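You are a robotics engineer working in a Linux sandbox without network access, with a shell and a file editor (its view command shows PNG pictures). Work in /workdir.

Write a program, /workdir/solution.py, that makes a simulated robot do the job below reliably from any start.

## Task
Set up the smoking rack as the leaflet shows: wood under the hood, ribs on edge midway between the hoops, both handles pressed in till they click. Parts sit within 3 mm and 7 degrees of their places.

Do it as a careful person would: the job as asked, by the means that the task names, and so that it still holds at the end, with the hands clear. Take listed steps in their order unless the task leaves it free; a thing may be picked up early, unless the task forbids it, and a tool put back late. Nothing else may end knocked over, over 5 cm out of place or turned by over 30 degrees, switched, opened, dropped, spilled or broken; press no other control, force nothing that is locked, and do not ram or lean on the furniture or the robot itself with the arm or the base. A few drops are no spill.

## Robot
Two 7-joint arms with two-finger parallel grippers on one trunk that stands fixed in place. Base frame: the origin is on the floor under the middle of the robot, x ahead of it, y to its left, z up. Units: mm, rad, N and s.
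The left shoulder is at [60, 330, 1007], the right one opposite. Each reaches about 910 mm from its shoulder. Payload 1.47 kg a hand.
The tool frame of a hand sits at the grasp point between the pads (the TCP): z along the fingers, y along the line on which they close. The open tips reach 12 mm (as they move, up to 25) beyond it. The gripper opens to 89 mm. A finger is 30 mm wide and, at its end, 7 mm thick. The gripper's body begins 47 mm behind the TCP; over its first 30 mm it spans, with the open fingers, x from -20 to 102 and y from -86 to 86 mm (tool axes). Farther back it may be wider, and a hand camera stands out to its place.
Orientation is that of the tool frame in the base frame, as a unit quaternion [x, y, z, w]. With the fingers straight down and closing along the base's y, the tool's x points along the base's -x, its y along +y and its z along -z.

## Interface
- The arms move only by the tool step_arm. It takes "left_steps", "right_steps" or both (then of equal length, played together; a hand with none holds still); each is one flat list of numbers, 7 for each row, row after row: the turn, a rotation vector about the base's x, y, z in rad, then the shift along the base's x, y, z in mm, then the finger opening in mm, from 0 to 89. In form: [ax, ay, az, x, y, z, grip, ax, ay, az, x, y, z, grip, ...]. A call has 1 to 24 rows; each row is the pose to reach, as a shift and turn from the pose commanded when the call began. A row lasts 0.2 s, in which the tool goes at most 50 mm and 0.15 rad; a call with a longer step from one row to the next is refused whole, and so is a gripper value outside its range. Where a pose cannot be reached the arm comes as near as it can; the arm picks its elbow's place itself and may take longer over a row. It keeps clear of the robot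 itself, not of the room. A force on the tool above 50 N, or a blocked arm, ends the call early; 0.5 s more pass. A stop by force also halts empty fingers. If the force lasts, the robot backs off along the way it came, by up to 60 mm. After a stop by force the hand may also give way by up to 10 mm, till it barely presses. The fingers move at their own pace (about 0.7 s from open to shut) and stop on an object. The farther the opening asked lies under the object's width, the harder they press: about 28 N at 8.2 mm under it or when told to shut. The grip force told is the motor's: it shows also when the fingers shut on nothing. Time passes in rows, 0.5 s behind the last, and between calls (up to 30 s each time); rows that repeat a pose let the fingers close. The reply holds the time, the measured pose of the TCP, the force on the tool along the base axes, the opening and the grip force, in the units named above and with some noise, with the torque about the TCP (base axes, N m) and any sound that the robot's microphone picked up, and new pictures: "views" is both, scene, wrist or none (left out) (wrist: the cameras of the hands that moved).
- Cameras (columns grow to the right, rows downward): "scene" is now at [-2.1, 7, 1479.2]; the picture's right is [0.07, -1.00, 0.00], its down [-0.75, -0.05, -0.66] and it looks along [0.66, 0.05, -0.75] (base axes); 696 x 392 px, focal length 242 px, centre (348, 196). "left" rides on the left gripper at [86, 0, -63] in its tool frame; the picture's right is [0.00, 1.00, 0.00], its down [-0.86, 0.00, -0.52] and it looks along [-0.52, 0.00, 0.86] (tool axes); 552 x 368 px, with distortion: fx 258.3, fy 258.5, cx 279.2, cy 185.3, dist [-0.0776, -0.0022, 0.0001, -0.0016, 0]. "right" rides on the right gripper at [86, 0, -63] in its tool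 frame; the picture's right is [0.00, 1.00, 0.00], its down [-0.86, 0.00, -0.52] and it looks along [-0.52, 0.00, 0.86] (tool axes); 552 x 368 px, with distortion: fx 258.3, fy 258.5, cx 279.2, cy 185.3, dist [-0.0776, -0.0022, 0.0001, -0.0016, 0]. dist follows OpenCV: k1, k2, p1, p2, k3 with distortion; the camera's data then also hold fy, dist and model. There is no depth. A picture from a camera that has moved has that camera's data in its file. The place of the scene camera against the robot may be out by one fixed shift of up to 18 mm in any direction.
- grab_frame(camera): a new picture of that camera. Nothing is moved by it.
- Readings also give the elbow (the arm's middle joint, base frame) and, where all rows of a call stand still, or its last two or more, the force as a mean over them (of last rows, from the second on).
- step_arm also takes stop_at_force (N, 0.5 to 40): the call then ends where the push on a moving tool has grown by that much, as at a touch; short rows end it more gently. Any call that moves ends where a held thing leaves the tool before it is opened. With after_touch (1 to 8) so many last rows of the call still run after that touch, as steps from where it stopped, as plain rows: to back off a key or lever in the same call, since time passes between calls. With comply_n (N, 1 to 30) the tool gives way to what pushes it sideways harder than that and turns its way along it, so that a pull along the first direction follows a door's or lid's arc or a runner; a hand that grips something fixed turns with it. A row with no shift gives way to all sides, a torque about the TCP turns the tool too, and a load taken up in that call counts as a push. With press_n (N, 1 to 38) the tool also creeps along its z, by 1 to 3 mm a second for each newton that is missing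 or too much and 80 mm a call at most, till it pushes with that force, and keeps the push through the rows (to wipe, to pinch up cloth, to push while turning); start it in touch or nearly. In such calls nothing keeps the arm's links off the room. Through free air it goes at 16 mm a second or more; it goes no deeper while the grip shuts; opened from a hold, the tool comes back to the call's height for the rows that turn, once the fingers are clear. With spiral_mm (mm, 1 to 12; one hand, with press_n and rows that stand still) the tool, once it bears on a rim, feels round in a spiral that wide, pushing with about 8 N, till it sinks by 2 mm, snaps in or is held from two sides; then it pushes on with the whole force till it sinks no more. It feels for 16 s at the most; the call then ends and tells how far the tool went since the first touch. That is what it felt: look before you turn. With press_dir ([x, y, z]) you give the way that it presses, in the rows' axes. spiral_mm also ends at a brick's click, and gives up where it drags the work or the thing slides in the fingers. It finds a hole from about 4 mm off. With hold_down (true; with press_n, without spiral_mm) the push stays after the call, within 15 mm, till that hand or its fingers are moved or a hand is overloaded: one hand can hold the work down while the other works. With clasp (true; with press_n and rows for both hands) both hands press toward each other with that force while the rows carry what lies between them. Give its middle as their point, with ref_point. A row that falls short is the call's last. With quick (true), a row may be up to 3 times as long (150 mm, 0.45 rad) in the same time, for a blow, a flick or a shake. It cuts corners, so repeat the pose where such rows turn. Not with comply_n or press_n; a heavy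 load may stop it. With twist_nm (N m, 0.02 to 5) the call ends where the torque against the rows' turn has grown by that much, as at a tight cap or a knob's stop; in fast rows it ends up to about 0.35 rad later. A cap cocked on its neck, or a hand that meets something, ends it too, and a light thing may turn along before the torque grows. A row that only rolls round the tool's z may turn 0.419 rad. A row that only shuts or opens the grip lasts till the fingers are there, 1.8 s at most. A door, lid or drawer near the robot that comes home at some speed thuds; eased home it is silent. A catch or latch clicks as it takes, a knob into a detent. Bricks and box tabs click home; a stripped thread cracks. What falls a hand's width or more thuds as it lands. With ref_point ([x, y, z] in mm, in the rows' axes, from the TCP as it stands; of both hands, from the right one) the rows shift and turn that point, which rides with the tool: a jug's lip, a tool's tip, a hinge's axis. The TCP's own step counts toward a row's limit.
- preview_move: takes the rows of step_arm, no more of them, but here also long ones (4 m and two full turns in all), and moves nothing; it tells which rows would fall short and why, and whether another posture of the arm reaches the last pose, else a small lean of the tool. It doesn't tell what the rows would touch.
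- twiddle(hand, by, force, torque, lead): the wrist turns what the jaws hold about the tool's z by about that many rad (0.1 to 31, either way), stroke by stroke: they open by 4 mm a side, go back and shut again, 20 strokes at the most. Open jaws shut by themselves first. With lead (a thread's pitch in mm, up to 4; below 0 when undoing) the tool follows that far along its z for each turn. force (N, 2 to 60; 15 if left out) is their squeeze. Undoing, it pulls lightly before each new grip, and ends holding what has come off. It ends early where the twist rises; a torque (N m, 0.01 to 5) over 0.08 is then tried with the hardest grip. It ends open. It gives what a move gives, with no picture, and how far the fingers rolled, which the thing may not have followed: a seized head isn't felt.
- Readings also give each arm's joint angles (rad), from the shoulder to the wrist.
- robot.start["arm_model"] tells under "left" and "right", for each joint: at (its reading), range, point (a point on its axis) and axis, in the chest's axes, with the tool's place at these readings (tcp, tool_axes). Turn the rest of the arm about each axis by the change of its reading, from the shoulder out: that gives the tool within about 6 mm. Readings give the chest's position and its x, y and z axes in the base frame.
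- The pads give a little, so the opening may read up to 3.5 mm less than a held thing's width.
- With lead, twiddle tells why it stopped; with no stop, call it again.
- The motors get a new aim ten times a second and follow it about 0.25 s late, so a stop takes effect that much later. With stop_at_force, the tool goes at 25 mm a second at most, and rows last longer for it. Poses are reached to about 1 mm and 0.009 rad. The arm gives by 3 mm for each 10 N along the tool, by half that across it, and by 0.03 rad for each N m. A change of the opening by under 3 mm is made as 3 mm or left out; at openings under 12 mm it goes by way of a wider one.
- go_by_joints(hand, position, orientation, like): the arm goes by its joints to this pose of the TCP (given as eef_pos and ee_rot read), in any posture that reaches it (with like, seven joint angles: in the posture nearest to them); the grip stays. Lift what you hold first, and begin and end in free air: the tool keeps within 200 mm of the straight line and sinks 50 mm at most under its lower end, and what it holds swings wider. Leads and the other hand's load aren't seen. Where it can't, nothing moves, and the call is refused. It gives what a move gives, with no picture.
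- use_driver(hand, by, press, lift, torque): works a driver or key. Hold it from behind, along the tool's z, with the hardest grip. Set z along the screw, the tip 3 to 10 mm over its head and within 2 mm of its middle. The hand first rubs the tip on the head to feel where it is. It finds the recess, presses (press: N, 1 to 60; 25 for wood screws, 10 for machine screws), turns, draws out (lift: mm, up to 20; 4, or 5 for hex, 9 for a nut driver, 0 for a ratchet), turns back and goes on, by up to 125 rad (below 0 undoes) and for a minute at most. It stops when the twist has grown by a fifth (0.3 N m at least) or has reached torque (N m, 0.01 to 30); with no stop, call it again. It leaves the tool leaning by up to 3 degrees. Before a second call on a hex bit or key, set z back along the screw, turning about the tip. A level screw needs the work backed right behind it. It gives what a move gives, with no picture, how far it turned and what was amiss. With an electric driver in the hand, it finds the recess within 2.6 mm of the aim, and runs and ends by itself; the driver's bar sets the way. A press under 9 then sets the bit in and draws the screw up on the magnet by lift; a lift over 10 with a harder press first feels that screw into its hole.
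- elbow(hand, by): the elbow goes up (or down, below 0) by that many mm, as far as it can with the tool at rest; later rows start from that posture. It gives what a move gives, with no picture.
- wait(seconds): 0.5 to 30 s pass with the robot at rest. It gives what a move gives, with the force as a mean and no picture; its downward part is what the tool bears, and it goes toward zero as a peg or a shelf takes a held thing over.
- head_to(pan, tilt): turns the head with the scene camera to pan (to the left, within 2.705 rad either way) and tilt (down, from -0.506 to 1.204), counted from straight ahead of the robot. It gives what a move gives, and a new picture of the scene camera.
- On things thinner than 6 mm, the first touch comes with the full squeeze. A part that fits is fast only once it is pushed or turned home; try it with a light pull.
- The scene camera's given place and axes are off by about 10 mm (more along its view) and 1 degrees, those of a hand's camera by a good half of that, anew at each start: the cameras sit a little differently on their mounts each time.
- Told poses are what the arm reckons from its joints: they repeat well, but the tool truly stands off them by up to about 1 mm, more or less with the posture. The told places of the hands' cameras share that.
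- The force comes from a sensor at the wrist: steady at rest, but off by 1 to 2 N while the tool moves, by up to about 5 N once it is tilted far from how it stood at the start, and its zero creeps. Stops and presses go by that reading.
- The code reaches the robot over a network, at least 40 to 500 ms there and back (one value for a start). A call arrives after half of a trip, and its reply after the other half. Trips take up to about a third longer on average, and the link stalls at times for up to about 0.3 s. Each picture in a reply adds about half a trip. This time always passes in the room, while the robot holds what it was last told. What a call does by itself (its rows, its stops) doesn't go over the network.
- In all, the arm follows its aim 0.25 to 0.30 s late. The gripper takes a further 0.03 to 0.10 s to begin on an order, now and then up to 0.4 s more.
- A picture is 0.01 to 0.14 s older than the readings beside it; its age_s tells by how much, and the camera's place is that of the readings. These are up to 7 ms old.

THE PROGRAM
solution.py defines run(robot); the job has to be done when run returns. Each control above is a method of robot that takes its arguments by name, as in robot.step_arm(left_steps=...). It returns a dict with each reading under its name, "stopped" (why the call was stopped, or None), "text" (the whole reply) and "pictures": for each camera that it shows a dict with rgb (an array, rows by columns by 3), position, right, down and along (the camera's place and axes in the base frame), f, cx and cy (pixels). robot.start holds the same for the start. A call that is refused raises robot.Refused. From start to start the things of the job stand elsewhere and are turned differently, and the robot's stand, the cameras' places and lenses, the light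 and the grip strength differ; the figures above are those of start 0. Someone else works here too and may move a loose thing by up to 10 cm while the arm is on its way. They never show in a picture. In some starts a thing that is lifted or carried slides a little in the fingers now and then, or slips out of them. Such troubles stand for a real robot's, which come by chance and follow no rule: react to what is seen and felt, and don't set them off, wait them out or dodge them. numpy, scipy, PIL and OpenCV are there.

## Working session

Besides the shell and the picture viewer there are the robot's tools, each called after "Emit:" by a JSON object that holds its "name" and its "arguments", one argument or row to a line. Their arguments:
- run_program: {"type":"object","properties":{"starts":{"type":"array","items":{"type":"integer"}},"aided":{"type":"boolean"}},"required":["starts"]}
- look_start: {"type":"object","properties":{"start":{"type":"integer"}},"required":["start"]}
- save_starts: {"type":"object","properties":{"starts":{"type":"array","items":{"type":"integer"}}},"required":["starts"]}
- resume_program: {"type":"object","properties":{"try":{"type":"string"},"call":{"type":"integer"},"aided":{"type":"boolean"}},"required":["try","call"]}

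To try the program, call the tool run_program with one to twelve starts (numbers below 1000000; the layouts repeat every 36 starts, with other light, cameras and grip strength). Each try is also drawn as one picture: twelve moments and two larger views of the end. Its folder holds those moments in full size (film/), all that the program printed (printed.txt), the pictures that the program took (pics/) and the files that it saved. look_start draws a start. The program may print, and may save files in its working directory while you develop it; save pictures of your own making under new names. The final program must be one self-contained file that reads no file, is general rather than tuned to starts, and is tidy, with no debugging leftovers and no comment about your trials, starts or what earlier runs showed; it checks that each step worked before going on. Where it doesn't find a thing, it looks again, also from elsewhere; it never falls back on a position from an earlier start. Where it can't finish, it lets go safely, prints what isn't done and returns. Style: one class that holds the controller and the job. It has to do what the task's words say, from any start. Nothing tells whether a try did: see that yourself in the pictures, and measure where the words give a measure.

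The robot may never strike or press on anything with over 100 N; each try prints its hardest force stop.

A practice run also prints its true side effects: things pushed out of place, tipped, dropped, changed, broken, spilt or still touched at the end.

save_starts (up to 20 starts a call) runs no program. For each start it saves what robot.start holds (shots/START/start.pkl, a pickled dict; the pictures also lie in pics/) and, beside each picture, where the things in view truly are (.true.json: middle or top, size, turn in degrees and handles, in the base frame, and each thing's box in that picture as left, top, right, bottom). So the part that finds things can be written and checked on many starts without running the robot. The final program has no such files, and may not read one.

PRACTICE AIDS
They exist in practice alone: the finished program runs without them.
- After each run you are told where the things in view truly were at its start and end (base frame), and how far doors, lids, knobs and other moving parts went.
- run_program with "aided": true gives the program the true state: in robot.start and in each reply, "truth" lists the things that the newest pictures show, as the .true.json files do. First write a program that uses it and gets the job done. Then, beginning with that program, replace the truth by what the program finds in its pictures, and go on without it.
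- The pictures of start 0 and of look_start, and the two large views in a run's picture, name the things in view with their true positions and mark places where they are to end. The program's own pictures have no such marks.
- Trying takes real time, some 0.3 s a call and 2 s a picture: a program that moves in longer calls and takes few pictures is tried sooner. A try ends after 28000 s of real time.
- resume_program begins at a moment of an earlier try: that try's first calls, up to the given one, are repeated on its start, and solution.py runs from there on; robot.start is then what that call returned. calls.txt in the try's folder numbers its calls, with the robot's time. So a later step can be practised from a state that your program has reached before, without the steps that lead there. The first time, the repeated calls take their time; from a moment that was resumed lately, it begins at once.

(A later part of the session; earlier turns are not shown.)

```bash
cd /workdir && cat src/c_plan.py src/d_see.py
```

```text
    # ---- Planning: which hand takes which part where, and how ----

    def part_solids(self, without=None):
        return [solid for part in self.parts if part is not without and part.pose is not None
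                for solid in placed_solids(part.pose, KINDS[part.kind].solids)]

    def solids(self, without=None):
        """All that the hand must not touch, and that may hide a part."""
        table = placed_solids(pose((700, 0, TABLE - 50)), [((0, 0, 0), (400, 900, 50), 0)])
        return (table + placed_solids(self.pan, PAN_SOLIDS) + placed_solids(self.board, BOARD_SOLIDS)
                + self.part_solids(without))

    def room(self, T, grasp, opening, solids):
        """The hand's clearance on its way in to a grasp of a part at T."""
        points = apply(grasp.tool, hand_points(opening))
        return clearance(apply(T, np.vstack([points + grasp.away * d for d in (0, 12, 30)])), solids)

    def strain(self, hand, tool):
        """A cost for how awkward a tool pose is; infinite beyond the arm's means."""
        far = max(stretch(hand, tool), stretch(hand, shifted(tool, 40 * UP)))
        yaw = abs(heading(tool))
        if far > 636 or yaw > 115 or tool[2, 2] > -0.55 or tool[2, 0] < 0:
            return np.inf
        return max(0, far - 585) / 10 + max(0, far - 620) / 4 + (yaw / 80) ** 2

    def seat(self, kind, spot):
        """The pose in the pan of a part that stands on the floor at this spot."""
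        return pose((*spot, PAN_FLOOR + KINDS[kind].size[2] / 2))

    def plan(self, part, start, spot, hands=SIDE):
        """The best way for one hand to bring a part from a pose to a spot in the pan, if any."""
        kind, spec = part.kind, KINDS[part.kind]
        skews = (0, -10, 10) if kind == "chunk" else (0,)
        starts = [(abs(skew) / 3 + tilt(start @ turn) ** 2 / 300, start @ turn @ pose(yaw=skew))
                  for turn in symmetries(kind) if tilt(start @ turn) < 52 for skew in skews]
        goals = [self.seat(kind, spot) @ turn for turn in symmetries(kind) if tilt(turn) < 1]
        options = []
        for hand, grasp in itertools.product(hands, self.grasps[kind]):
            picks = [(cost + self.strain(hand, T @ grasp.tool), T) for cost, T in starts]
            puts = [(self.strain(hand, self.pan @ T @ grasp.tool), T) for T in goals]
            options += [(grasp.cost + a + b, hand, grasp, source, goal)
                        for a, source in picks for b, goal in puts if a + b < np.inf]
        solids, choice = self.solids(part), None
        for cost, hand, grasp, source, goal in sorted(options, key=lambda option: option[0]):
            if choice and cost >= choice.cost:
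                break
            at_goal = self.room(shifted(self.pan @ goal, spec.gap * UP), grasp, spec.size[1] + 6, solids)
            if at_goal < 0.5:
                continue
            for spare, extra in ((14, 0), (8, 1.5)):
                at_source = self.room(source, grasp, spec.size[1] + spare, solids)
                total = cost + extra + 1.5 * max(0, 4 - at_source) + max(0, 2.5 - at_goal)
                if at_source > 0 and (choice is None or total < choice.cost):
                    choice = Record(cost=total, part=part, hand=hand, grasp=grasp, source=source,
                                    goal=goal, opening=spec.size[1] + spare, spot=spot, final=True)
        return choice

    def plan_relay(self, part, spot):
        """The first of two moves that bring a part to its place by way of a spot in the pan."""
        others = [other.pose for other in self.parts if other.kind == part.kind and other.pose is not None]
        choice = None
        for wait in KINDS[part.kind].waits:
            waiting = self.pan @ self.seat(part.kind, wait)
            if wait == spot or any(overlap(part.kind, T, waiting) for T in others):
                continue
            first = self.plan(part, part.pose, wait)
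            second = first and self.plan(part, waiting, spot, [OTHER[first.hand]])
            if second and (choice is None or first.cost + second.cost + 8 < choice.cost):
                choice = first
                choice.cost, choice.final = first.cost + second.cost + 8, False
        return choice

    def next_move(self, kind):
        """The next move for this kind of part: the place farthest from the supply goes first."""
        mine = [part for part in self.parts if part.kind == kind and part.pose is not None]
        loose = [part for part in mine if part.place is None]
        free = [spot for spot in KINDS[kind].places if spot not in [part.place for part in mine]]
        if not loose:
            return None
        supply = apply(inverse(self.pan), np.mean([part.pose[:3, 3] for part in loose], axis=0))
        for spot in sorted(free, key=lambda spot: -abs(spot[1] - 9 * supply[1]) - spot[0] / 9):
            there = self.pan @ self.seat(kind, spot)
            movers = [part for part in loose if overlap(kind, part.pose, there)] or loose
            moves = [self.plan(part, part.pose, spot) for part in movers]
            if min((move.cost for move in moves if move), default=np.inf) > 10:
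                moves += [self.plan_relay(part, spot) for part in movers]
            if any(moves):
                return min(filter(None, moves), key=lambda move: move.cost)
        return None

    # ---- Seeing: fitting the things' edges to the hand cameras' pictures ----

    def snap(self, hand):
        """A picture from a hand that stands still."""
        picture = self.call("grab_frame", camera=hand)["pictures"][hand]
        return self.develop(picture, hand, self.tool(hand), self.opening(hand))

    def develop(self, picture, hand, tool, opening):
        camera = pose(picture["position"])
        axes = np.c_[picture["right"], picture["down"], picture["along"]]
        camera[:3, :3] = Rotation.from_matrix(axes).as_matrix()
        rgb = cv2.GaussianBlur(np.asarray(picture["rgb"], np.float32) / 255, (0, 0), 0.7)
        lab = cv2.cvtColor(rgb, cv2.COLOR_RGB2Lab)
        grain = 1 + 0.6 * np.median(np.linalg.norm(np.diff(lab, axis=1), axis=2))
        return Record(hand=hand, tool=tool, told=camera, rgb=rgb, lab=lab, grain=grain,
                      field=cv2.GaussianBlur(direction_field(lab, 1.5 * grain), (0, 0), 0.8),
                      fingers=hand_solids(tool, opening), colours={},
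                      focal=np.array([picture["f"], picture.get("fy", picture["f"])]),
                      centre=np.array([picture["cx"], picture["cy"]]),
                      dist=picture.get("dist", np.zeros(5)))

    def camera(self, view):
        return view.told @ self.mount[view.hand]

    def balance(self, hand, views):
        """Learns how a camera tints grey things of each shade from views of the pan and table."""
        rgb = np.vstack([view.rgb[::3, ::3].reshape(-1, 3) for view in views])
        tints = chroma(rgb)
        plain = ((tints > -0.15) & (tints < 0.32)).all(1)
        for i, shade in enumerate(SHADES[1:], 1):
            pick = plain & (np.abs(rgb[:, 1] - shade) < (0.08 if shade < 1 else 0.02))
            if pick.sum() > 100:
                self.grey[hand][i] = np.median(tints[pick], axis=0)
            elif shade < 1:
                self.grey[hand][i] = self.grey[hand][i - 1]

    def colour(self, view, kind):
        """A map from 0 to 1 of how much a picture has a part's colour: wood's, or else red."""
        if not view.colours:
            rg, gb = (chroma(view.rgb)[..., i] - np.interp(view.rgb[..., 1], SHADES, tint)
                      for i, tint in enumerate(self.grey[view.hand].T))
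            dark = 1 - view.rgb[..., 1]
            wood = (gb - 0.6 * np.abs(rg) - 0.01 - 0.04 * dark) / (0.05 + 0.12 * dark)
            red = (rg - 0.7 * np.abs(gb) - 0.03) / 0.3
            view.colours = [np.clip(amount, 0, 1).astype(np.float32) for amount in (wood, red)]
        return view.colours[kind != "chunk"]

    def visible(self, view, kind, T, blockers):
        """The edges of a thing at a pose that are in plain view, and their share of all."""
        camera = self.camera(view)
        to_camera = inverse(camera) @ T
        rows = EDGES[kind](inverse(to_camera)[:3, 3])
        total = len(rows)
        rows = rows[in_picture(view, pixels(view, apply(to_camera, rows[:, :3])))]
        rows = rows[~hidden(apply(T, rows[:, :3]), camera[:3, 3], view.fingers + blockers)]
        return rows, len(rows) / total

    def fit(self, kind, T, views, spread, blockers=(), reaches=(4, 3, 2, 1.5), prior=None):
        """Moves a thing till its edges lie on those of the pictures.

        spread tells how far it may shift and turn from prior, in its own axes. The result has
        the pose, its information matrix, the share of edges found and how much was in view.
        """
        prior, stiffness = T if prior is None else prior, np.diag(1 / np.square(spread, dtype=float))
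        for reach in reaches:
            slopes, offsets, clarity, seen = [np.zeros((0, 6))], [[]], [[]], 0.0
            for view in views:
                rows, share = self.visible(view, kind, T, list(blockers))
                if len(rows):
                    to_camera = inverse(self.camera(view)) @ T
                    points = apply(to_camera, rows[:, :3])
                    normals = (rows[:, 3:6] @ to_camera[:3, :3].T)[:, :2]
                    offset, clear = find_edges(view, self.colour(view, kind), pixels(view, points),
                                               unit(normals), rows[:, 6], reach)
                    gain = view.focal[0] / points[:, 2] / np.linalg.norm(normals, axis=1)
                    lever = np.radians(np.cross(rows[:, :3], rows[:, 3:6]))
                    slopes.append(np.c_[rows[:, 3:6], lever] * gain[:, None])
                    offsets.append(offset)
                    clarity.append(clear)
                    seen += share
            J, offset, clear = np.vstack(slopes), np.concatenate(offsets), np.concatenate(clarity)
            step, off_prior = np.zeros(6), vector(inverse(prior) @ T)
            for scale in (reach, reach / 2, reach / 2):
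                weight = clear / (1 + ((J @ step - offset) / scale) ** 2) ** 2
                information = J.T @ (J * weight[:, None]) + stiffness
                step = np.linalg.solve(information, J.T @ (weight * offset) - stiffness @ off_prior)
            T = T @ nudge(step)
        blur = np.maximum(0.7, 0.45 * np.linalg.norm(J[:, :3], axis=1))
        hits = clear * np.exp(-0.5 * ((J @ step - offset) / blur) ** 2)
        return Record(pose=T, information=information, seen=seen,
                      score=hits.sum() / (len(hits) + 5))

    def slide(self, kind, T, views, shifts, blockers=()):
        """How well a thing's edges agree with the pictures at each shift in its own axes."""
        total = np.zeros(len(shifts))
        for view in views:
            rows = self.visible(view, kind, T, list(blockers))[0]
            rows = rows[::1 + len(rows) // 250]
            if len(rows):
                to_camera = inverse(self.camera(view)) @ T
                where = pixels(view, apply(to_camera, rows[:, :3] + shifts[:, None]))
                wanted = double_angle((rows[:, 3:6] @ to_camera[:3, :3].T)[:, :2])
                total += (sample(view.field, where) * wanted).sum((1, 2))
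        return total

    def lock(self, kind, T, views, spread, span, turns=((0,),), blockers=(), tries=4):
        """Fits a thing that may lie up to span from T along its axes, starting from these turns."""
        xs, ys, zs = (np.linspace(-reach, reach, 2 * round(reach / step) + 1)
                      for reach, step in zip(span, (1.5, 1.5, 3)))
        grid = np.array([(x, y, z) for z in zs for x in xs for y in ys])
        starts = []
        for angles in turns:
            turned = T @ pose((0, 0, 0), *angles)
            scores = self.slide(kind, turned, views, grid, blockers)
            starts += [(level.max(), turned @ pose(shifts[level.argmax()]))
                       for level, shifts in zip(np.split(scores, len(zs)), np.split(grid, len(zs)))]
        starts.sort(key=lambda start: -start[0])
        return best(self.fit(kind, start, views, spread, blockers, (3, 2, 2, 1.5, 1.5), prior=T)
                    for _, start in starts[:tries])

    def overhead(self, view, image, height, scale=1.25):
        """A picture laid out on a level plane: the map, its valid part and its corner's place."""
        camera = self.camera(view)
        corner = camera[:2, 3] - min(420, 1.25 * (camera[2, 3] - height))
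        along = np.arange(0, 2 * (camera[0, 3] - corner[0]), scale)
        points = np.dstack([*np.meshgrid(corner[0] + along, corner[1] + along),
                            np.full((len(along),) * 2, height)])
        where = pixels(view, apply(inverse(camera), points))
        coarse = hidden(points[::4, ::4].reshape(-1, 3), camera[:3, 3], view.fingers)
        behind = cv2.resize(coarse.reshape(points[::4, ::4].shape[:2]).astype(np.uint8),
                            where.shape[:2])
        valid = in_picture(view, where) & (cv2.dilate(behind, np.ones((7, 7))) == 0)
        return sample(image, where), valid, corner

    def scan(self, kind, view, height, lying, level, yaws, count=3, scale=1.25):
        """The likeliest poses of a thing anywhere in a picture.

        lying is its pose but for place and yaw, and its edges at that level above its origin
        are sought on the plane at that height.
        """
        image, valid, corner = self.overhead(view, view.lab, height, scale)
        field = direction_field(image, 1.5 * view.grain) * valid[..., None]
        field = cv2.GaussianBlur(field, (0, 0), 0.9)
        rows = EDGES[kind](apply(inverse(lying), 2000 * UP))
        points, normals = apply(lying, rows[:, :3]), rows[:, 3:6] @ lying[:3, :3].T
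        keep = np.abs(points[:, 2] - level) < 7
        half = int(np.linalg.norm(points[:, :2], axis=1).max() / scale) + 2
        top, top_yaw = np.full(valid.shape, -np.inf), np.zeros(valid.shape)
        for yaw in yaws:
            turn = pose(yaw=yaw)
            cells = np.round(apply(turn, points[keep])[:, :2] / scale).astype(int) + half
            kernel = np.zeros((2 * half + 1, 2 * half + 1, 2), np.float32)
            np.add.at(kernel, (cells[:, 1], cells[:, 0]), double_angle(apply(turn, normals[keep])[:, :2]))
            score = sum(cv2.filter2D(field[..., i], -1, kernel[..., i], borderType=cv2.BORDER_CONSTANT)
                        for i in (0, 1))
            top_yaw[score > top] = yaw
            top = np.maximum(top, score)
        peaks = np.argwhere(top == cv2.dilate(top, np.ones((13, 13))))
        peaks = sorted(peaks, key=lambda peak: -top[tuple(peak)])[:count]
        return [pose((*(corner + scale * peak[::-1]), height - level), top_yaw[tuple(peak)]) @ lying
                for peak in peaks]

    def calibrate(self, hand, views, pan):
        """Works out where a camera sits on its hand from its views of the pan; gives the pan."""
        for span in ((13, 13, 18), (5, 5, 6)):
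            sightings = []
            for view in views:
                fit = self.lock("pan", pan, [view], (9, 9, 15, 1, 1, 3), span, [[-1.5], [0], [1.5]])
                sightings.append(Record(told=view.told, seen=inverse(self.camera(view)) @ fit.pose,
                                        information=fit.information, score=fit.score))
            clear = [s for s in sightings if s.score > 0.75 * best(sightings).score]
            pan = self.solve_mount(hand, clear, pan)
        return pan

    def solve_mount(self, hand, sightings, pan):
        """Sets the camera's mount so that all sightings give one pan, and returns that pan."""
        arm_error = np.diag(np.square([0.25, 0.25, 0.25, 0.06, 0.06, 0.06]))
        weights = [np.linalg.cholesky(np.linalg.inv(2 * np.linalg.inv(s.information) + arm_error)).T
                   for s in sightings]

        def errors(x):
            T = pan @ nudge(x[6:])
            misses = [weight @ vector(inverse(s.told @ nudge(x[:6]) @ s.seen) @ T)
                      for s, weight in zip(sightings, weights)]
            return np.r_[np.concatenate(misses), x[:6] / (6, 6, 9, 0.7, 0.7, 0.7),
                         (T[2, 3] - TABLE) / 0.5, T[2, :2] / 0.003]

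        x = least_squares(errors, np.r_[vector(self.mount[hand]), np.zeros(6)], loss="soft_l1").x
        self.mount[hand] = nudge(x[:6])
        return pan @ nudge(x[6:])
```

```bash
cd /workdir && cat src/e_find.py src/f_track.py
```

```text
    # ---- Finding the things ----

    def nearest_views(self, kind, T, views, blockers, count=3):
        """The pictures that show most of a thing, and from nearest."""
        merits = [self.visible(view, kind, T, blockers)[1] ** 2
                  / np.linalg.norm((view.told - T)[:3, 3]) for view in views]
        return [views[i] for i in np.argsort(merits)[::-1][:count] if merits[i] > 0]

    def fill(self, kind, T, views, blockers):
        """How much of a chunk, rib or handle's sleeve has the right colour in the pictures."""
        middle, half, r = KINDS[kind].solids[-1]
        inner = np.array(list(itertools.product((-0.7, 0, 0.7), repeat=3)))
        points, values = apply(T, middle + inner * (np.array(half) + r)), [[0.0]]
        for view in views:
            camera = self.camera(view)
            where = pixels(view, apply(inverse(camera), points))
            shown = in_picture(view, where) & ~hidden(points, camera[:3, 3], view.fingers + blockers)
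            values.append(sample(self.colour(view, kind), where[None])[0, shown])
        return np.concatenate(values).mean()

    def judge(self, kind, fit, views, blockers):
        """Marks whether a fit is good enough to be the part."""
        fit.fill = self.fill(kind, fit.pose, views, blockers) if kind in COLOURED else 1.0
        fit.good = fit.score > SURE[kind] and fit.seen > 0.3 and fit.fill > 0.4
        return fit

    def seats(self, kind):
        """The poses in which a hoop or handle stands in sockets: on the board or in the pan."""
        rise = 10 + KINDS[kind].size[2] / 2
        return ([self.board @ pose((0, y, rise)) for held, y in HOLDERS if held == kind]
                + [self.pan @ self.seat(kind, spot) for spot in KINDS[kind].places])

    def measure(self, kind, T, views, blockers):
        """The pose of a part near T. It counts as standing square unless it clearly leans."""
        def fitted(start, spread, reaches=(5, 3, 2, 1.5, 1.5)):
            return self.fit(kind, start, views, spread, blockers, reaches)

        if KINDS[kind].bar:
            seat = min(self.seats(kind), key=lambda seat: np.linalg.norm((seat - T)[:3, 3]))
            return self.judge(kind, fitted(seat, (1.5, 1.5, 1.5, 4, 1, 1), (3, 2, 1.5)), views, blockers)
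        level, loose = (9, 9, 9, 0.03, 0.03, 25), (9, 9, 9, 25, 25, 25)
        if kind == "chunk":
            square = best(fitted(pose(T[:3, 3], yaw), level, (7, 5, 3, 2, 1.5))
                          for yaw in range(0, 90, 18))
            starts = [T] + [pose(square.pose[:3, 3], heading(square.pose) + yaw, pitch)
                            for yaw in (-15, 15, 75, 105) for pitch in (-25, 25)]
        else:
            span = (30, 6, 6) if kind == "hood" else (8, 6, 6)
            square = self.lock(kind, pose(T[:3, 3], heading(T)), views, level, span, [[-2], [2]], blockers)
            starts = [T, square.pose]
        leaning = best(fitted(start, loose) for start in starts)
        shift, turn = difference(kind, square.pose, leaning.pose)
        apart = np.linalg.norm(shift) > 4 or turn > 6
        fit = leaning if apart and leaning.score > square.score + 0.07 else square
        fit.pose = upright(kind, fit.pose)
        return self.judge(kind, fit, views, blockers)

    def blobs(self, kind, view, height, size):
        """The middles of patches of a part's colour, taken to lie at this height."""
        image, valid, corner = self.overhead(view, self.colour(view, kind), height, 2.0)
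        mass = cv2.blur(image * valid, (size // 2,) * 2)
        merit = cv2.GaussianBlur(mass - cv2.blur(image, (3 * size // 2,) * 2), (0, 0), 1.5)
        peaks = np.argwhere((merit == cv2.dilate(merit, np.ones((size // 2,) * 2))) & (merit > 0.25))
        return [pose((*(corner + 2.0 * peak[::-1]), height)) for peak in peaks]

    def hunt(self, kind, views, blockers):
        """Every part of a kind that the pictures show standing anywhere, best first."""
        guesses, found = [], []
        for view in views:
            if kind == "chunk":
                guesses += self.blobs(kind, view, TABLE + 22, 26)
            elif kind == "hood" or self.blobs(kind, view, TABLE + 50, 40):
                top = KINDS[kind].size[2]
                guesses += self.scan(kind, view, TABLE + 6 + top, pose(), top / 2,
                                     np.arange(0, 180, 4), 2 if kind == "hood" else 6, 1.5)
        for T in guesses:
            if not on_table(T) or any(overlap(kind, T, fit.pose) for fit in found if fit.good):
                continue
            near = self.nearest_views(kind, T, views, blockers)
            if kind not in COLOURED or self.fill(kind, T, near, blockers) > 0.4:
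                found.append(self.measure(kind, T, near, blockers))
        result = []
        for fit in sorted(found, key=lambda fit: -fit.score * min(1, fit.seen)):
            if fit.good and on_table(fit.pose) and not any(overlap(kind, fit.pose, other.pose)
                                                           for other in result):
                result.append(fit)
        return result

    def hunt_fixture(self, kind, views, level, blockers=()):
        """The best fit of the pan or of the hoops' board anywhere in the pictures."""
        yaws = [yaw + flip for yaw in range(-30, 31, 2) for flip in (0, 180)]
        fits = [self.lock(kind, T, [view], (9, 9, 15, 1, 1, 3), (9, 9, 18), [[-1], [1]], blockers, 2)
                for view in views
                for T in self.scan(kind, view, TABLE + level, pose(), level, yaws, 2, 1.6)]
        return max(fits, key=lambda fit: fit.score * np.sqrt(fit.seen))

    # ---- Keeping track of the things ----

    def look(self, hand, target, yaw=0.0, lean=31.0, height=125.0):
        """A picture of a place, taken with the TCP at this height over the table."""
        goal = viewpoint(target, yaw, lean, height)
        inward = unit(np.array([60, 330 * SIDE[hand], goal[2, 3]]) - goal[:3, 3])
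        while stretch(hand, goal) > 625:
            goal = shifted(goal, 10 * inward)
        self.rest(OTHER[hand])
        self.travel(hand, goal)
        if self.grip[hand] < 89:
            self.set_grip(hand, 89)
        return self.snap(hand)

    def side_view(self, holder, T):
        """A picture from the other hand, as square on as it can reach, of a wire held at T."""
        hand, turn = OTHER[holder], (heading(T) + 90) % 180 - 90
        for angle in range(90, 20, -10):
            goal = viewpoint(T[:3, 3], np.clip(turn - SIDE[hand] * angle, -95, 95), 62, 140, 10)
            if stretch(hand, goal) < 615:
                break
        if self.miss(hand, goal) > 70:
            self.travel(hand, goal)
        view = self.snap(hand)
        view.fingers += hand_solids(self.tool(holder), self.opening(holder))
        return view

    def sweep(self, hand, yaw=0.0):
        """Pictures of a hand's half of the table."""
        return [self.look(hand, np.array([x, y * SIDE[hand], TABLE]), yaw, height=220)
                for x, y in ((660, 470), (800, 470), (800, 220), (660, 220), (740, 20))]

    def inspect(self, hand, T, yaw):
        """Two close pictures of a part, one from either side."""
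        aside = 65 * unit(T[:3, 1] * (1, 1, 0))
        return [self.look(hand, T[:3, 3] + side * aside, yaw) for side in (1, -1)]

    def find_fixture(self, kind, views):
        """The pose of the pan or the board; looks from other sides while it isn't found."""
        level, others = {"pan": SOCKET_TOP, "board": 24}[kind], iter((25, -25))
        while (fit := self.hunt_fixture(kind, views, level)).score < SURE[kind] + 0.08:
            if (yaw := next(others, None)) is None:
                raise GiveUp(f"the {kind} isn't to be found")
            views = self.sweep("left", yaw) + self.sweep("right", yaw)
        return fit.pose

    def survey(self):
        """Finds the pan, gauges both cameras on it, and finds the board and the parts."""
        for hand in SIDE:
            self.go(hand, rest_pose(hand))
        views = self.sweep("left") + self.sweep("right")
        self.pan = self.find_fixture("pan", views)
        for hand in ("right", "left"):
            target = self.pan[:3, 3] + (0, 50 * SIDE[hand], 15)
            ahead = 0.6 * np.degrees(np.arctan2(target[1] - 330 * SIDE[hand], target[0] - 60))
            close = [self.look(hand, target, ahead + yaw, lean)
                     for yaw, lean in ((0, 31), (55, 25), (0, 50), (-55, 25), (0, 8))]
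            self.balance(hand, close)
            close += self.nearest_views("pan", self.pan, [v for v in views if v.hand == hand], [], 2)
            self.pan = self.calibrate(hand, close, self.pan)
            views += close[:5:2]
        self.board = self.find_fixture("board", views[:10])
        self.board = self.lock("board", self.board, self.nearest_views("board", self.board, views, []),
                               (9, 9, 9, 0.1, 0.1, 3), (4, 4, 6)).pose
        for kind in ("handle", "hoop", "rib", "hood", "chunk"):
            self.claim(kind, views)

    def claim(self, kind, views):
        """Looks in these pictures for the parts of a kind whose whereabouts aren't known."""
        lost = [part for part in self.parts if part.kind == kind and part.pose is None]
        known = [part.pose for part in self.parts if part.kind == kind and part.pose is not None]
        if not lost:
            return
        blockers = self.solids()
        if KINDS[kind].bar:
            fits = [self.measure(kind, T, self.nearest_views(kind, T, views, blockers), blockers)
                    for T in self.seats(kind) if not any(overlap(kind, T, other) for other in known)]
            fits = sorted((fit for fit in fits if fit.good), key=lambda fit: -fit.score)
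        else:
            fits = self.hunt(kind, views, blockers)
        for part, fit in zip(lost, (fit for fit in fits
                                    if not any(overlap(kind, fit.pose, other) for other in known))):
            part.pose = fit.pose

    def search(self, kind):
        """Looks for lost parts: round where they last were, then all over the table."""
        def lost():
            return [part for part in self.parts if part.kind == kind and part.pose is None]

        for last in [part.last for part in lost() if part.last is not None]:
            hand = "left" if last[1] > 0 else "right"
            self.claim(kind, [self.look(hand, np.array([last[0], last[1] + aside, TABLE]), height=170)
                              for aside in (-70, 70)])
        for yaw, hand in itertools.product((0, 25, -25), SIDE):
            if lost():
                self.claim(kind, self.sweep(hand, yaw))
        if lost():
            raise GiveUp(f"a {kind} isn't to be found")

    def refit(self, kind, views, blockers=()):
        """Measures the pan or the board anew; what stands in it goes along."""
        old, blockers = getattr(self, kind), self.part_solids() + list(blockers)
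        seen = sum(self.visible(view, kind, old, blockers)[1] for view in views)
        if seen < 0.1:
            return
        spread = (2, 2, 0.3, 0.03, 0.03, 1 if seen > 0.35 else 0.03)
        fit = self.lock(kind, old, views, spread, (3, 3, 0), blockers=blockers, tries=1)
        if fit.score < SURE[kind]:
            fit = self.hunt_fixture(kind, views, {"pan": SOCKET_TOP, "board": 24}[kind])
            if fit.score < SURE[kind] + 0.08:
                return
        setattr(self, kind, fit.pose)
        for part in self.parts:
            if part.pose is not None and stands_in(old, part.pose):
                part.pose = fit.pose @ inverse(old) @ part.pose

    def locate(self, part, views):
        """Measures a part anew; it's lost if it isn't about where it was."""
        fit = self.measure(part.kind, part.pose, views, self.solids(part))
        part.last, part.pose = part.pose[:3, 3], fit.pose if fit.good else None
        if part.place and not (fit.good and self.sits(part, part.place)):
            part.place = None

    def sits(self, part, spot):
        """Whether a part stands well within the job's bounds at a spot in the pan."""
        shift, turn = difference(part.kind, self.pan @ self.seat(part.kind, spot), part.pose)
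        return np.linalg.norm(shift * (1, 1, 0.6)) < 2.3 and turn < 5.5

    def still_there(self, part, view):
        """Whether a picture from close above shows a part where it's thought to be."""
        kind, blockers = part.kind, self.solids(part)
        along = 0.5 if KINDS[kind].bar else 6
        fit = self.lock(kind, part.pose, [view], (along, 6, 0.5, 0.5, 0.5, 6),
                        (30 if kind == "hood" else along, 5, 0), blockers=blockers, tries=1)
        return (fit.score > SURE[kind] - 0.1 and self.judge(kind, fit, [view], blockers).fill > 0.4
                and np.abs(vector(inverse(part.pose) @ fit.pose)).max() < 3.5)

    def in_hand(self, move, fixture):
        """The pose in the tool's frame of the part that it holds over the pan or the board."""
        hand, kind = move.hand, move.part.kind
        if not self.holds(hand):
            raise Setback("it slipped out")
        views = [self.snap(hand)]
        T = self.tool(hand) @ inverse(move.grasp.tool)
        held = placed_solids(T, KINDS[kind].solids)
        self.refit(fixture, views, held)
        if KINDS[kind].bar:
            side, known = self.side_view(hand, T), getattr(self, fixture)
            seen = self.lock(fixture, known, [side], (2, 2, 1, 0.03, 0.03, 0.3), (3, 3, 0),
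                             blockers=self.part_solids() + held, tries=1)
            if seen.score > SURE[fixture]:
                side.told = known @ inverse(seen.pose) @ side.told
            fit = self.lock(kind, T, views + [side], (6, 0.6, 8, 2, 6, 0.6), (11, 3, 15),
                            itertools.product([0], range(-10, 11, 5), (-12, 0, 12)), self.solids(), 6)
        else:
            pitches = (0, -20, 20) if kind == "chunk" else (0,)
            fit = best(self.fit(kind, T @ pose(-slid * UP, pitch=pitch), views, (6, 0.6, 6, 0.5, 12, 0.5),
                                (), (7, 5, 3, 2, 2), prior=T) for slid in (0, 6) for pitch in pitches)
        return inverse(self.tool(hand)) @ (fit.pose if fit.score > SURE[kind] - 0.1 else T)
```

```bash
cd /workdir && cat src/g_job.py src/z_dev.py; cat dw.py ed.py rep.py
```

```text
    # ---- The job ----

    def holds(self, hand):
        """Whether there's something between the fingers."""
        return self.opening(hand) > self.grip[hand] + 3

    def pick(self, move):
        """Takes hold of a part, watching it on the way in, and lifts it clear."""
        hand, part, grasp = move.hand, move.part, move.grasp
        tool, away = move.source @ grasp.tool, move.source[:3, :3] @ grasp.away
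        self.set_grip(hand, move.opening)
        self.travel(hand, shifted(tool, 50 * away))
        for standoff in (grasp.depth + 8, 0):
            goal = shifted(tool, standoff * away)
            if self.move(hand, goal, step=8, hold=2, stop_at_force=5):
                raise Setback("the fingers met something on the way in")
            self.settle(hand, goal, 0.6)
            if part.tries < 3 and not self.still_there(part, self.snap(hand)):
                raise Setback("it isn't where it was seen")
        width = KINDS[part.kind].size[1]
        self.set_grip(hand, width - 10)
        if not -3 < self.opening(hand) - width < 1.5:
            self.set_grip(hand, move.opening)
            raise Setback("the fingers didn't close on it squarely")
        part.last, part.pose = part.pose[:3, 3], None
        self.shift(hand, 25 * UP, step=6)
        if not self.holds(hand):
            raise Setback("it slipped out")

    def feel_down(self, hand, aim, height):
        """Lowers the tool from a height over its aim until it touches; gives the height left."""
        self.settle(hand, shifted(aim, height * UP))
        self.shift(hand, -height * UP, step=2.5, stop_at_force=4)
        return self.tool(hand)[2, 3] - aim[2, 3]

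    def push_home(self, move, fixture, goal):
        """Pushes the legs of a held wire down their sockets; tells whether they're seen there."""
        hand, spec = move.hand, KINDS[move.part.kind]
        for force in (spec.push, 1.6 * spec.push):
            self.press(hand, force)
            self.press(hand, 1)
            held = self.in_hand(move, fixture)
            wire = inverse(getattr(self, fixture) @ goal) @ self.tool(hand) @ held
            feet = apply(wire, -spec.size[2] / 2 * UP)
            if np.abs(feet[:2]).max() > 4.5:
                return False
            if wire[2, 3] < spec.proud:
                return True
        return False

    def insert(self, move, fixture, goal):
        """Lowers the held part to a pose in the pan or on the board, feeling for the way in."""
        hand, spec = move.hand, KINDS[move.part.kind]
        for x, y in (PROBES[:, ::-1] if spec.bar else PROBES) * spec.play:
            held = self.in_hand(move, fixture)
            gap = spec.gap - np.clip(-(move.grasp.tool @ held)[2, 3], 0, spec.gap)
            aim = getattr(self, fixture) @ goal @ pose((x, y, gap)) @ inverse(held)
            height = self.feel_down(hand, aim, self.tool(hand)[2, 3] - aim[2, 3])
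            if height > (12.5 if spec.bar else 6):
                self.shift(hand, 5 * UP)
            elif not spec.bar or self.push_home(move, fixture, goal):
                return
            else:
                self.shift(hand, 24 * UP, step=6)
        raise Setback("it doesn't go in")

    def put(self, move, fixture, goal):
        """Carries the held part to a pose in the frame of the pan or the board, and lets go."""
        hand, part, grasp, spec = move.hand, move.part, move.grasp, KINDS[move.part.kind]
        self.rest(OTHER[hand])
        self.travel(hand, shifted(getattr(self, fixture) @ goal @ grasp.tool, spec.hover * UP),
                    hang=grasp.tool[2, 3] + spec.size[2] / 2 + 10)
        self.insert(move, fixture, goal)
        if not self.holds(hand):
            raise Setback("it slipped out")
        self.set_grip(hand, max(14, spec.size[1] + 6))
        part.pose = getattr(self, fixture) @ goal
        self.shift(hand, 45 * part.pose[:3, :3] @ grasp.away)

    def latch(self, part):
        """Presses a handle down with the shut finger tips, harder and harder, until it clicks."""
        tip = pose((12, 0, -finger_length(0)))
        ways = [(hand, part.pose @ pose(44 * UP) @ tool_pose(yaw=yaw, lean=lean) @ tip, lean)
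                for hand in SIDE for yaw in (0, 180) for lean in (8, 18, 28, 38, 48)]
        hand, top, _ = min(ways, key=lambda way: self.strain(*way[:2]) + way[2] / 15)
        self.rest(OTHER[hand])
        self.travel(hand, shifted(top, 40 * UP))
        self.set_grip(hand, 0)
        self.settle(hand, shifted(top, 15 * UP))
        self.shift(hand, -17 * UP, step=4, stop_at_force=4)
        self.sounds.clear()
        for force in (10, 16, 22, 28, 33, 38):
            self.press(hand, force)
            if self.sounds:
                break
        self.press(hand, 1)
        self.shift(hand, 40 * UP)
        if "snap" not in self.sounds[-1:]:
            part.place = None
            raise Setback("it didn't click")

    def bring(self, kind):
        """Takes one part to its place, or to where the other hand can reach it."""
        self.search(kind)
        move = self.next_move(kind)
        if move is None:
            raise GiveUp(f"no hand can get at a {kind}")
        hand, part, final = move.hand, move.part, move.final
        part.tries += 1
        views = self.inspect(hand, move.source, heading(move.source @ move.grasp.tool))
        origin = "pan" if stands_in(self.pan, part.pose) else "board"
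        if origin == "pan" or KINDS[kind].bar:
            self.refit(origin, views)
        self.locate(part, views)
        self.claim(kind, views)
        move = part.pose is not None and self.plan(part, part.pose, move.spot, [hand])
        if not move:
            raise Setback("it has been moved")
        self.pick(move)
        try:
            self.put(move, "pan", move.goal)
        except Setback:
            part.last = self.tool(hand)[:3, 3]
            if self.holds(hand):
                self.put(move, origin, inverse(getattr(self, origin)) @ move.source)
            raise
        if final:
            part.place = move.spot
            self.check(hand, part, heading(self.tool(hand)))
            if part.place is None:
                raise Setback("it isn't in its place")
            if kind == "handle":
                self.latch(part)

    def check(self, hand, part, yaw):
        """Looks whether a part, and those of its kind beside it, are in their places."""
        views = self.inspect(hand, part.pose, yaw)
        self.refit("pan", views)
        for other in self.parts:
            if other.kind == part.kind and other.place and (other is part or all(
                    self.visible(view, other.kind, other.pose, self.solids(other))[1] > 0.8
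                    for view in views)):
                self.locate(other, views)

    def withdraw(self):
        """Puts down what the hands still hold and lifts them clear of the things."""
        for hand in SIDE:
            if self.holds(hand):
                self.shift(hand, (TABLE + 10 - self.tool(hand)[2, 3]) * UP, step=20, stop_at_force=5)
                self.set_grip(hand, self.opening(hand) + 8)
            self.move(hand, shifted(self.tool(hand), max(0, TABLE + 125 - self.tool(hand)[2, 3]) * UP), 15)

    def do_step(self, kind):
        """Sets all parts of a kind in their places, trying again after setbacks."""
        mine = [part for part in self.parts if part.kind == kind]
        for _ in range(2 * len(mine) + 8):
            try:
                self.bring(kind)
            except (Setback, self.robot.Refused) as setback:
                print(f"{kind}: {setback}; looking again")
                self.withdraw()
            if all(part.place for part in mine):
                return
        raise GiveUp(f"a {kind} won't go into its place")

    def run(self):
        try:
            self.survey()
            for kind in KINDS:
                self.do_step(kind)
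            print("The rack is set up.")
        except (GiveUp, Setback, self.robot.Refused) as trouble:
            undone = sorted({part.kind + "s" for part in self.parts if not part.place})
            print(f"Stopped, as {trouble}. Not done: {', '.join(undone)}.")
            self.withdraw()
        for hand in SIDE:
            self.rest(hand)


def run(robot):
    SmokingRack(robot).run()


import pickle,sys,time,builtins,traceback
np.set_printoptions(precision=1,suppress=True,linewidth=200)
NAME={'hickory chunk':'chunk','smoke hood':'hood','wire hoop':'hoop','rib portion':'rib','carrying handle':'handle','smoking pan':'pan'}
_f=open('notes.txt','w')
def note(*a): builtins.print(*a,file=_f,flush=True)
def print(*a): builtins.print(*a);note('!!',*a)
class Dev(SmokingRack):
    log=[];n=0;mv=None;tr=[];prev=[]
    def call(s,control,**k):
        s.n+=1;r=super().call(control,**k)
        if r.get('heard') or (r.get('stopped') and 'stop_at_force' not in k) or 'left the tool' in str(r.get('stopped')): note('   [%d]'%s.n,sys._getframe(2).f_code.co_name,sys._getframe(3).f_code.co_name,r.get('heard'),r.get('stopped'))
        return r
    def err(s,kind,T):
        c=[t for t in s.tr if t.kind==kind]
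        if T is None or not c: return '-'
        t=min(c,key=lambda t:np.linalg.norm((t.pose-T)[:3,3]));per=90 if kind=='chunk' else 180
        d=apply(inverse(t.pose),T[:3,3])
        if np.abs(d).max()>40: return '- far'
        return '%s y%.0f t%.0f/%d'%(d,(heading(T)-heading(t.pose)+per/2)%per-per/2,tilt(T),t.tilt)
    def snap(s,hand):
        v=super().snap(hand);p=dict(s.state['pictures'][hand]);del p['rgb']
        st=[f.name for f in traceback.extract_stack()[-7:-1] if f.name not in('<listcomp>','run','do_step','<module>')]
        s.tr=[Record(kind=NAME[t['name']],pose=pose(t['centre'],t['yaw']+90),tilt=t['tilt']) for t in s.state.get('truth') or [] if t['name'] in NAME]
        for t in s.tr:
            if t.kind=='pan': t.pose[2,3]=740
        p.update(n=s.n,hand=hand,tag='.'.join(st[-3:]),tool=v.tool,other=s.tool(OTHER[hand]),oopen=s.opening(OTHER[hand]),open=s.opening(hand),truth=s.state.get('truth'),mount=dict(s.mount),grey=s.grey,pan=s.pan,board=s.board,
                 parts=[(q.kind,q.pose,q.place) for q in s.parts],spot=s.mv and s.mv.spot,move=s.mv and ([q is s.mv.part for q in s.parts].index(True),s.mv.grasp.tool))
        s.log.append(p);v.n=s.n
        if 'in_hand' not in st:
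            for t in s.tr:
                own=[q.pose for q in s.parts if q.kind==t.kind and q.pose is not None] if t.kind!='pan' else [s.pan]*(s.pan is not None and s.board is not None)
                if own and len(own)==(1 if t.kind=='pan' else len(KINDS[t.kind].places)) and min(np.linalg.norm((T-t.pose)[:3,3]) for T in own)>6:
                    key=(t.kind,tuple(t.pose[:3,3]))
                    if key not in s.prev: s.prev.append(key);note('   [%d] SURPRISE'%s.n,p['tag'],t.kind,t.pose[:3,3],'tilt',t.tilt,'by %.0f'%min(np.linalg.norm((T-t.pose)[:3,3]) for T in own),'target' ,s.mv and s.mv.part.kind)
        return v
    def measure(s,kind,T,views,b):
        s.f=super().measure(kind,T,views,b);return s.f
    def locate(s,part,views):
        super().locate(part,views);f=s.f
        off=apply(inverse(s.pan@s.seat(part.kind,s.mv.spot)),f.pose[:3,3]) if sys._getframe(1).f_code.co_name=='check' and part is s.mv.part else ''
        note('  locate[%d]'%views[0].n,sys._getframe(1).f_code.co_name,part.kind,'%.2f %.1f %.2f'%(f.score,f.seen,f.fill),s.err(part.kind,f.pose),off,'' if f.good else 'BAD')
    def lock(s,*a,**k):
        s.l=super().lock(*a,**k);return s.l
    def still_there(s,part,v):
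        r=super().still_there(part,v);note('  still[%d]'%v.n,part.kind,'%.2f'%s.l.score,vector(inverse(part.pose)@s.l.pose),'' if r else 'ALARM');return r
    def refit(s,kind,views,b=()):
        old=getattr(s,kind);s.l=None;super().refit(kind,views,b)
        if s.l: note('  refit[%d]'%views[0].n,sys._getframe(1).f_code.co_name,kind,'%.2f %.1f'%(s.l.score,s.l.seen),vector(inverse(old)@getattr(s,kind))[[0,1,2,5]],s.err(kind,s.pan) if kind=='pan' else '')
    def in_hand(s,m,fx):
        h=super().in_hand(m,fx);t=s.tool(m.hand);note('  inhand[%d]'%s.n,m.part.kind,vector(m.grasp.tool@h),'err',s.err(m.part.kind,t@h),'nominal',s.err(m.part.kind,t@inverse(m.grasp.tool)),'rel',apply(inverse(s.pan@m.goal),(t@h)[:3,3]),'sc %.2f'%s.l.score if KINDS[m.part.kind].bar else '');return h
    def pick(s,m):
        s.mv=m;note(' PICK[%d]'%s.n,m.part.kind,m.hand,'lean',m.grasp.lean,'roll',m.grasp.roll,'cost %.1f'%m.cost,m.source[:3,3],'->',m.spot);super().pick(m)
    def feel_down(s,h,aim,spec):
        r=super().feel_down(h,aim,spec);s.aim=aim;note('  feel[%d] %.1f'%(s.n,r),s.force(h));return r
    def press(s,h,f):
        r=super().press(h,f);note('  press[%d]'%s.n,f,(s.tool(h)-s.aim)[:3,3],s.force(h),r or '');return r
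    def claim(s,kind,views):
        lost=[q for q in s.parts if q.kind==kind and q.pose is None];t0=time.time();super().claim(kind,views)
        tr=s.tr;s.tr=[Record(kind=NAME[t['name']],pose=pose(t['centre'],t['yaw']+90),tilt=t['tilt']) for p in s.log[-len(views)-6:] for t in p['truth'] or [] if t['name'] in NAME and p['n'] in [v.n for v in views]]
        if lost: note(' claim[%d]'%views[0].n,kind,'%.0fs'%(time.time()-t0),[s.err(kind,q.pose) if q.pose is not None else None for q in lost])
        s.tr=tr
    def survey(s):
        super().survey();note('survey',s.err('pan',s.pan),[vector(m) for m in s.mount.values()])
def run(robot):
    s=Dev(robot)
    try: s.run()
    except Exception: print(traceback.format_exc())
    note('END t',s.state['t'],'calls',s.n,'pics',len(s.log));pickle.dump(s.log,open('log.pkl','wb'))
"""Offline access to dev runs (018 on)."""
import pickle,glob,time,sys
from mont import mont
exec(''.join(open('src/'+f+'.py').read() for f in ('a_geom','a_vision','a_edges','b_motion','c_plan','d_see','e_find','f_track','g_job')))
np.set_printoptions(precision=1,suppress=True,linewidth=170)
NAME={'hickory chunk':'chunk','smoke hood':'hood','wire hoop':'hoop','rib portion':'rib','carrying handle':'handle','smoking pan':'pan','hoop board':'board'}
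class Run:
    def __init__(s,run):
        s.dir=sorted(glob.glob(f'runs/{run}'))[-1];s.log=pickle.load(open(s.dir+'/log.pkl','rb'));s.S=SmokingRack(Record(start={}));s.by={p['n']:p for p in s.log};s.cache={}
        fs=sorted((f for f in glob.glob('data/'+s.dir[5:]+'/*.png') if '/000_' not in f),key=lambda f:int(f.split('/')[-1].split('_')[0]))[-len(s.log):];s.file=dict(zip(s.by,fs))
    def view(s,n):
        if n in s.cache: return s.cache[n]
        p=dict(s.by[n]);p['rgb']=cv2.imread(s.file[n])[...,::-1]
        v=s.S.develop(p,p['hand'],p['tool'],p['open']);v.p=p;v.n=n;v.tag=p['tag']
        v.truth=[Record(kind=NAME[t['name']],pose=pose(t['centre'],t['yaw']+90),tilt=t['tilt']) for t in p['truth'] or [] if t['name'] in NAME]
        for t in v.truth:
            if t.kind=='pan': t.pose[2,3]=740
        if len(s.cache)>30: s.cache.clear()
        s.cache[n]=v;return v
    def at(s,n):
        p=s.by[n];S=s.S;S.mount=dict(p['mount']);S.grey=p['grey'];S.pan=p['pan'];S.board=p['board']
        for q,(k,T,pl) in zip(S.parts,p['parts']): q.pose=T;q.place=pl
        return S
    def tagged(s,*t): return [p['n'] for p in s.log if any(x in p['tag'] for x in t)]
def draw(S,v,items,s=2,box=None,blockers=(),text=None):
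    im=cv2.resize(np.ascontiguousarray(v.p['rgb'][...,::-1]),None,fx=s,fy=s,interpolation=cv2.INTER_CUBIC);U=[]
    for kind,T in items:
        if kind is None: continue
        rows,_=S.visible(v,kind,T,list(blockers));uv=pixels(v,apply(inverse(S.camera(v))@T,rows[:,:3]));U.append(uv)
        for q,c in zip((uv+.5)*s-.5,rows[:,6]): cv2.circle(im,(int(q[0]*16),int(q[1]*16)),12,(0,255,0) if c else (255,0,255),-1,cv2.LINE_AA,4)
    if isinstance(box,int):
        c=pixels(v,apply(inverse(S.camera(v)),items[0][1][:3,3]));x,y=np.clip(c-box/2,0,[552-box,368-box]).astype(int);box=(x,y,x+box,y+box)
    if box is not None: im=im[int(box[1]*s):int(box[3]*s),int(box[0]*s):int(box[2]*s)].copy()
    im=im[::-1,::-1].copy()
    if text: cv2.putText(im,text,(3,13),0,.45,(0,255,255),1)
    return im
def near(kind,T,truth): return min((t for t in truth if t.kind==kind),key=lambda t:np.linalg.norm((t.pose-T)[:3,3]),default=None)
def err(kind,T,truth):
    t=near(kind,T,truth)
    if t is None or np.linalg.norm((t.pose-T)[:3,3])>40: return 'none'
    per=90 if kind=='chunk' else 180
    return '%s y%.1f t%.0f/%d'%(np.round(apply(inverse(t.pose),T[:3,3]),1),(heading(T)-heading(t.pose)+per/2)%per-per/2,tilt(T),t.tilt%90 if kind=='chunk' else t.tilt)
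def sub(f,a,b):
    t=open('src/'+f+'.py').read()
    assert t.count(a)==1,(f,t.count(a),a)
    open('src/'+f+'.py','w').write(t.replace(a,b))
def cut(f,a,b,new):
    """Replaces from a up to (not including) b."""
    t=open('src/'+f+'.py').read()
    assert t.count(a)==1,(f,t.count(a),a)
    i=t.index(a);j=t.index(b,i+1) if b else len(t)
    open('src/'+f+'.py','w').write(t[:i]+new+t[j:])
"""Short report on runs: only what is unusual."""
import sys,glob,re,numpy as np
import os;LIM=int(os.environ.get('LIM',30))
def arr(t): return [np.array(a.split(),float) for a in re.findall(r'\[([-\d. ]+ [-\d. ]+)\]',t)]
for pat in sys.argv[1:]:
  for d in sorted(glob.glob(f'runs/{pat}*')):
    L=open(d+'/notes.txt').read().split('\n');print('==',d[5:],L[-2]);pick='';feels=[];out=[]
    for l in L:
        w=l.split();show=False
        if not w: continue
        if not w[0].startswith('feel') and feels:
            if len(feels)>1: print('     ',pick,'feels',*feels)
            feels=[]
        A=arr(l)
        if w[0].startswith('PICK'): pick=' '.join(w[:7]);kind=w[1]
        elif w[0].startswith('feel'): feels.append(w[1])
        elif w[0]=='!!': show='set up' not in l
        elif w[0].startswith('claim'): show='None' in l or not w[0].endswith('[4]') or any(np.abs(a).max()>3 for a in A)
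        elif w[0]=='survey': show=np.abs(A[0]).max()>1.6 if A else False
        elif w[0].startswith('locate'): show='BAD' in l or float(w[3])<.45 or any(np.abs(a).max()>2.3 for a in A[:1]) or len(A)>1 and np.hypot(*A[1][:2])>1.8
        elif w[0].startswith('still'): show='ALARM' in l or float(w[2])<.4 or np.abs(A[0]).max()>2.5
        elif w[0].startswith('inhand'): show=len(A)>3 and (np.abs(A[1][:2]).max()>2.6 or abs(A[1][2])>5 or np.abs(A[2]).max()>3.3);w=w[:w.index('rel')]
        elif w[0].startswith('refit'): show=float(w[3])<.45 or np.abs(A[0]).max()>2.5 or len(A)>1 and np.abs(A[1]).max()>2.3
        elif w[0].startswith('press'): show=w[1]=='38' or 'stopped' in l
        elif w[0].startswith('['): show=not l.rstrip().endswith('press press snap None')
        elif w[0]!='END': show=True
        if show and len(out)<LIM: out.append(1);print('  ',' '.join(w)[:190])
```

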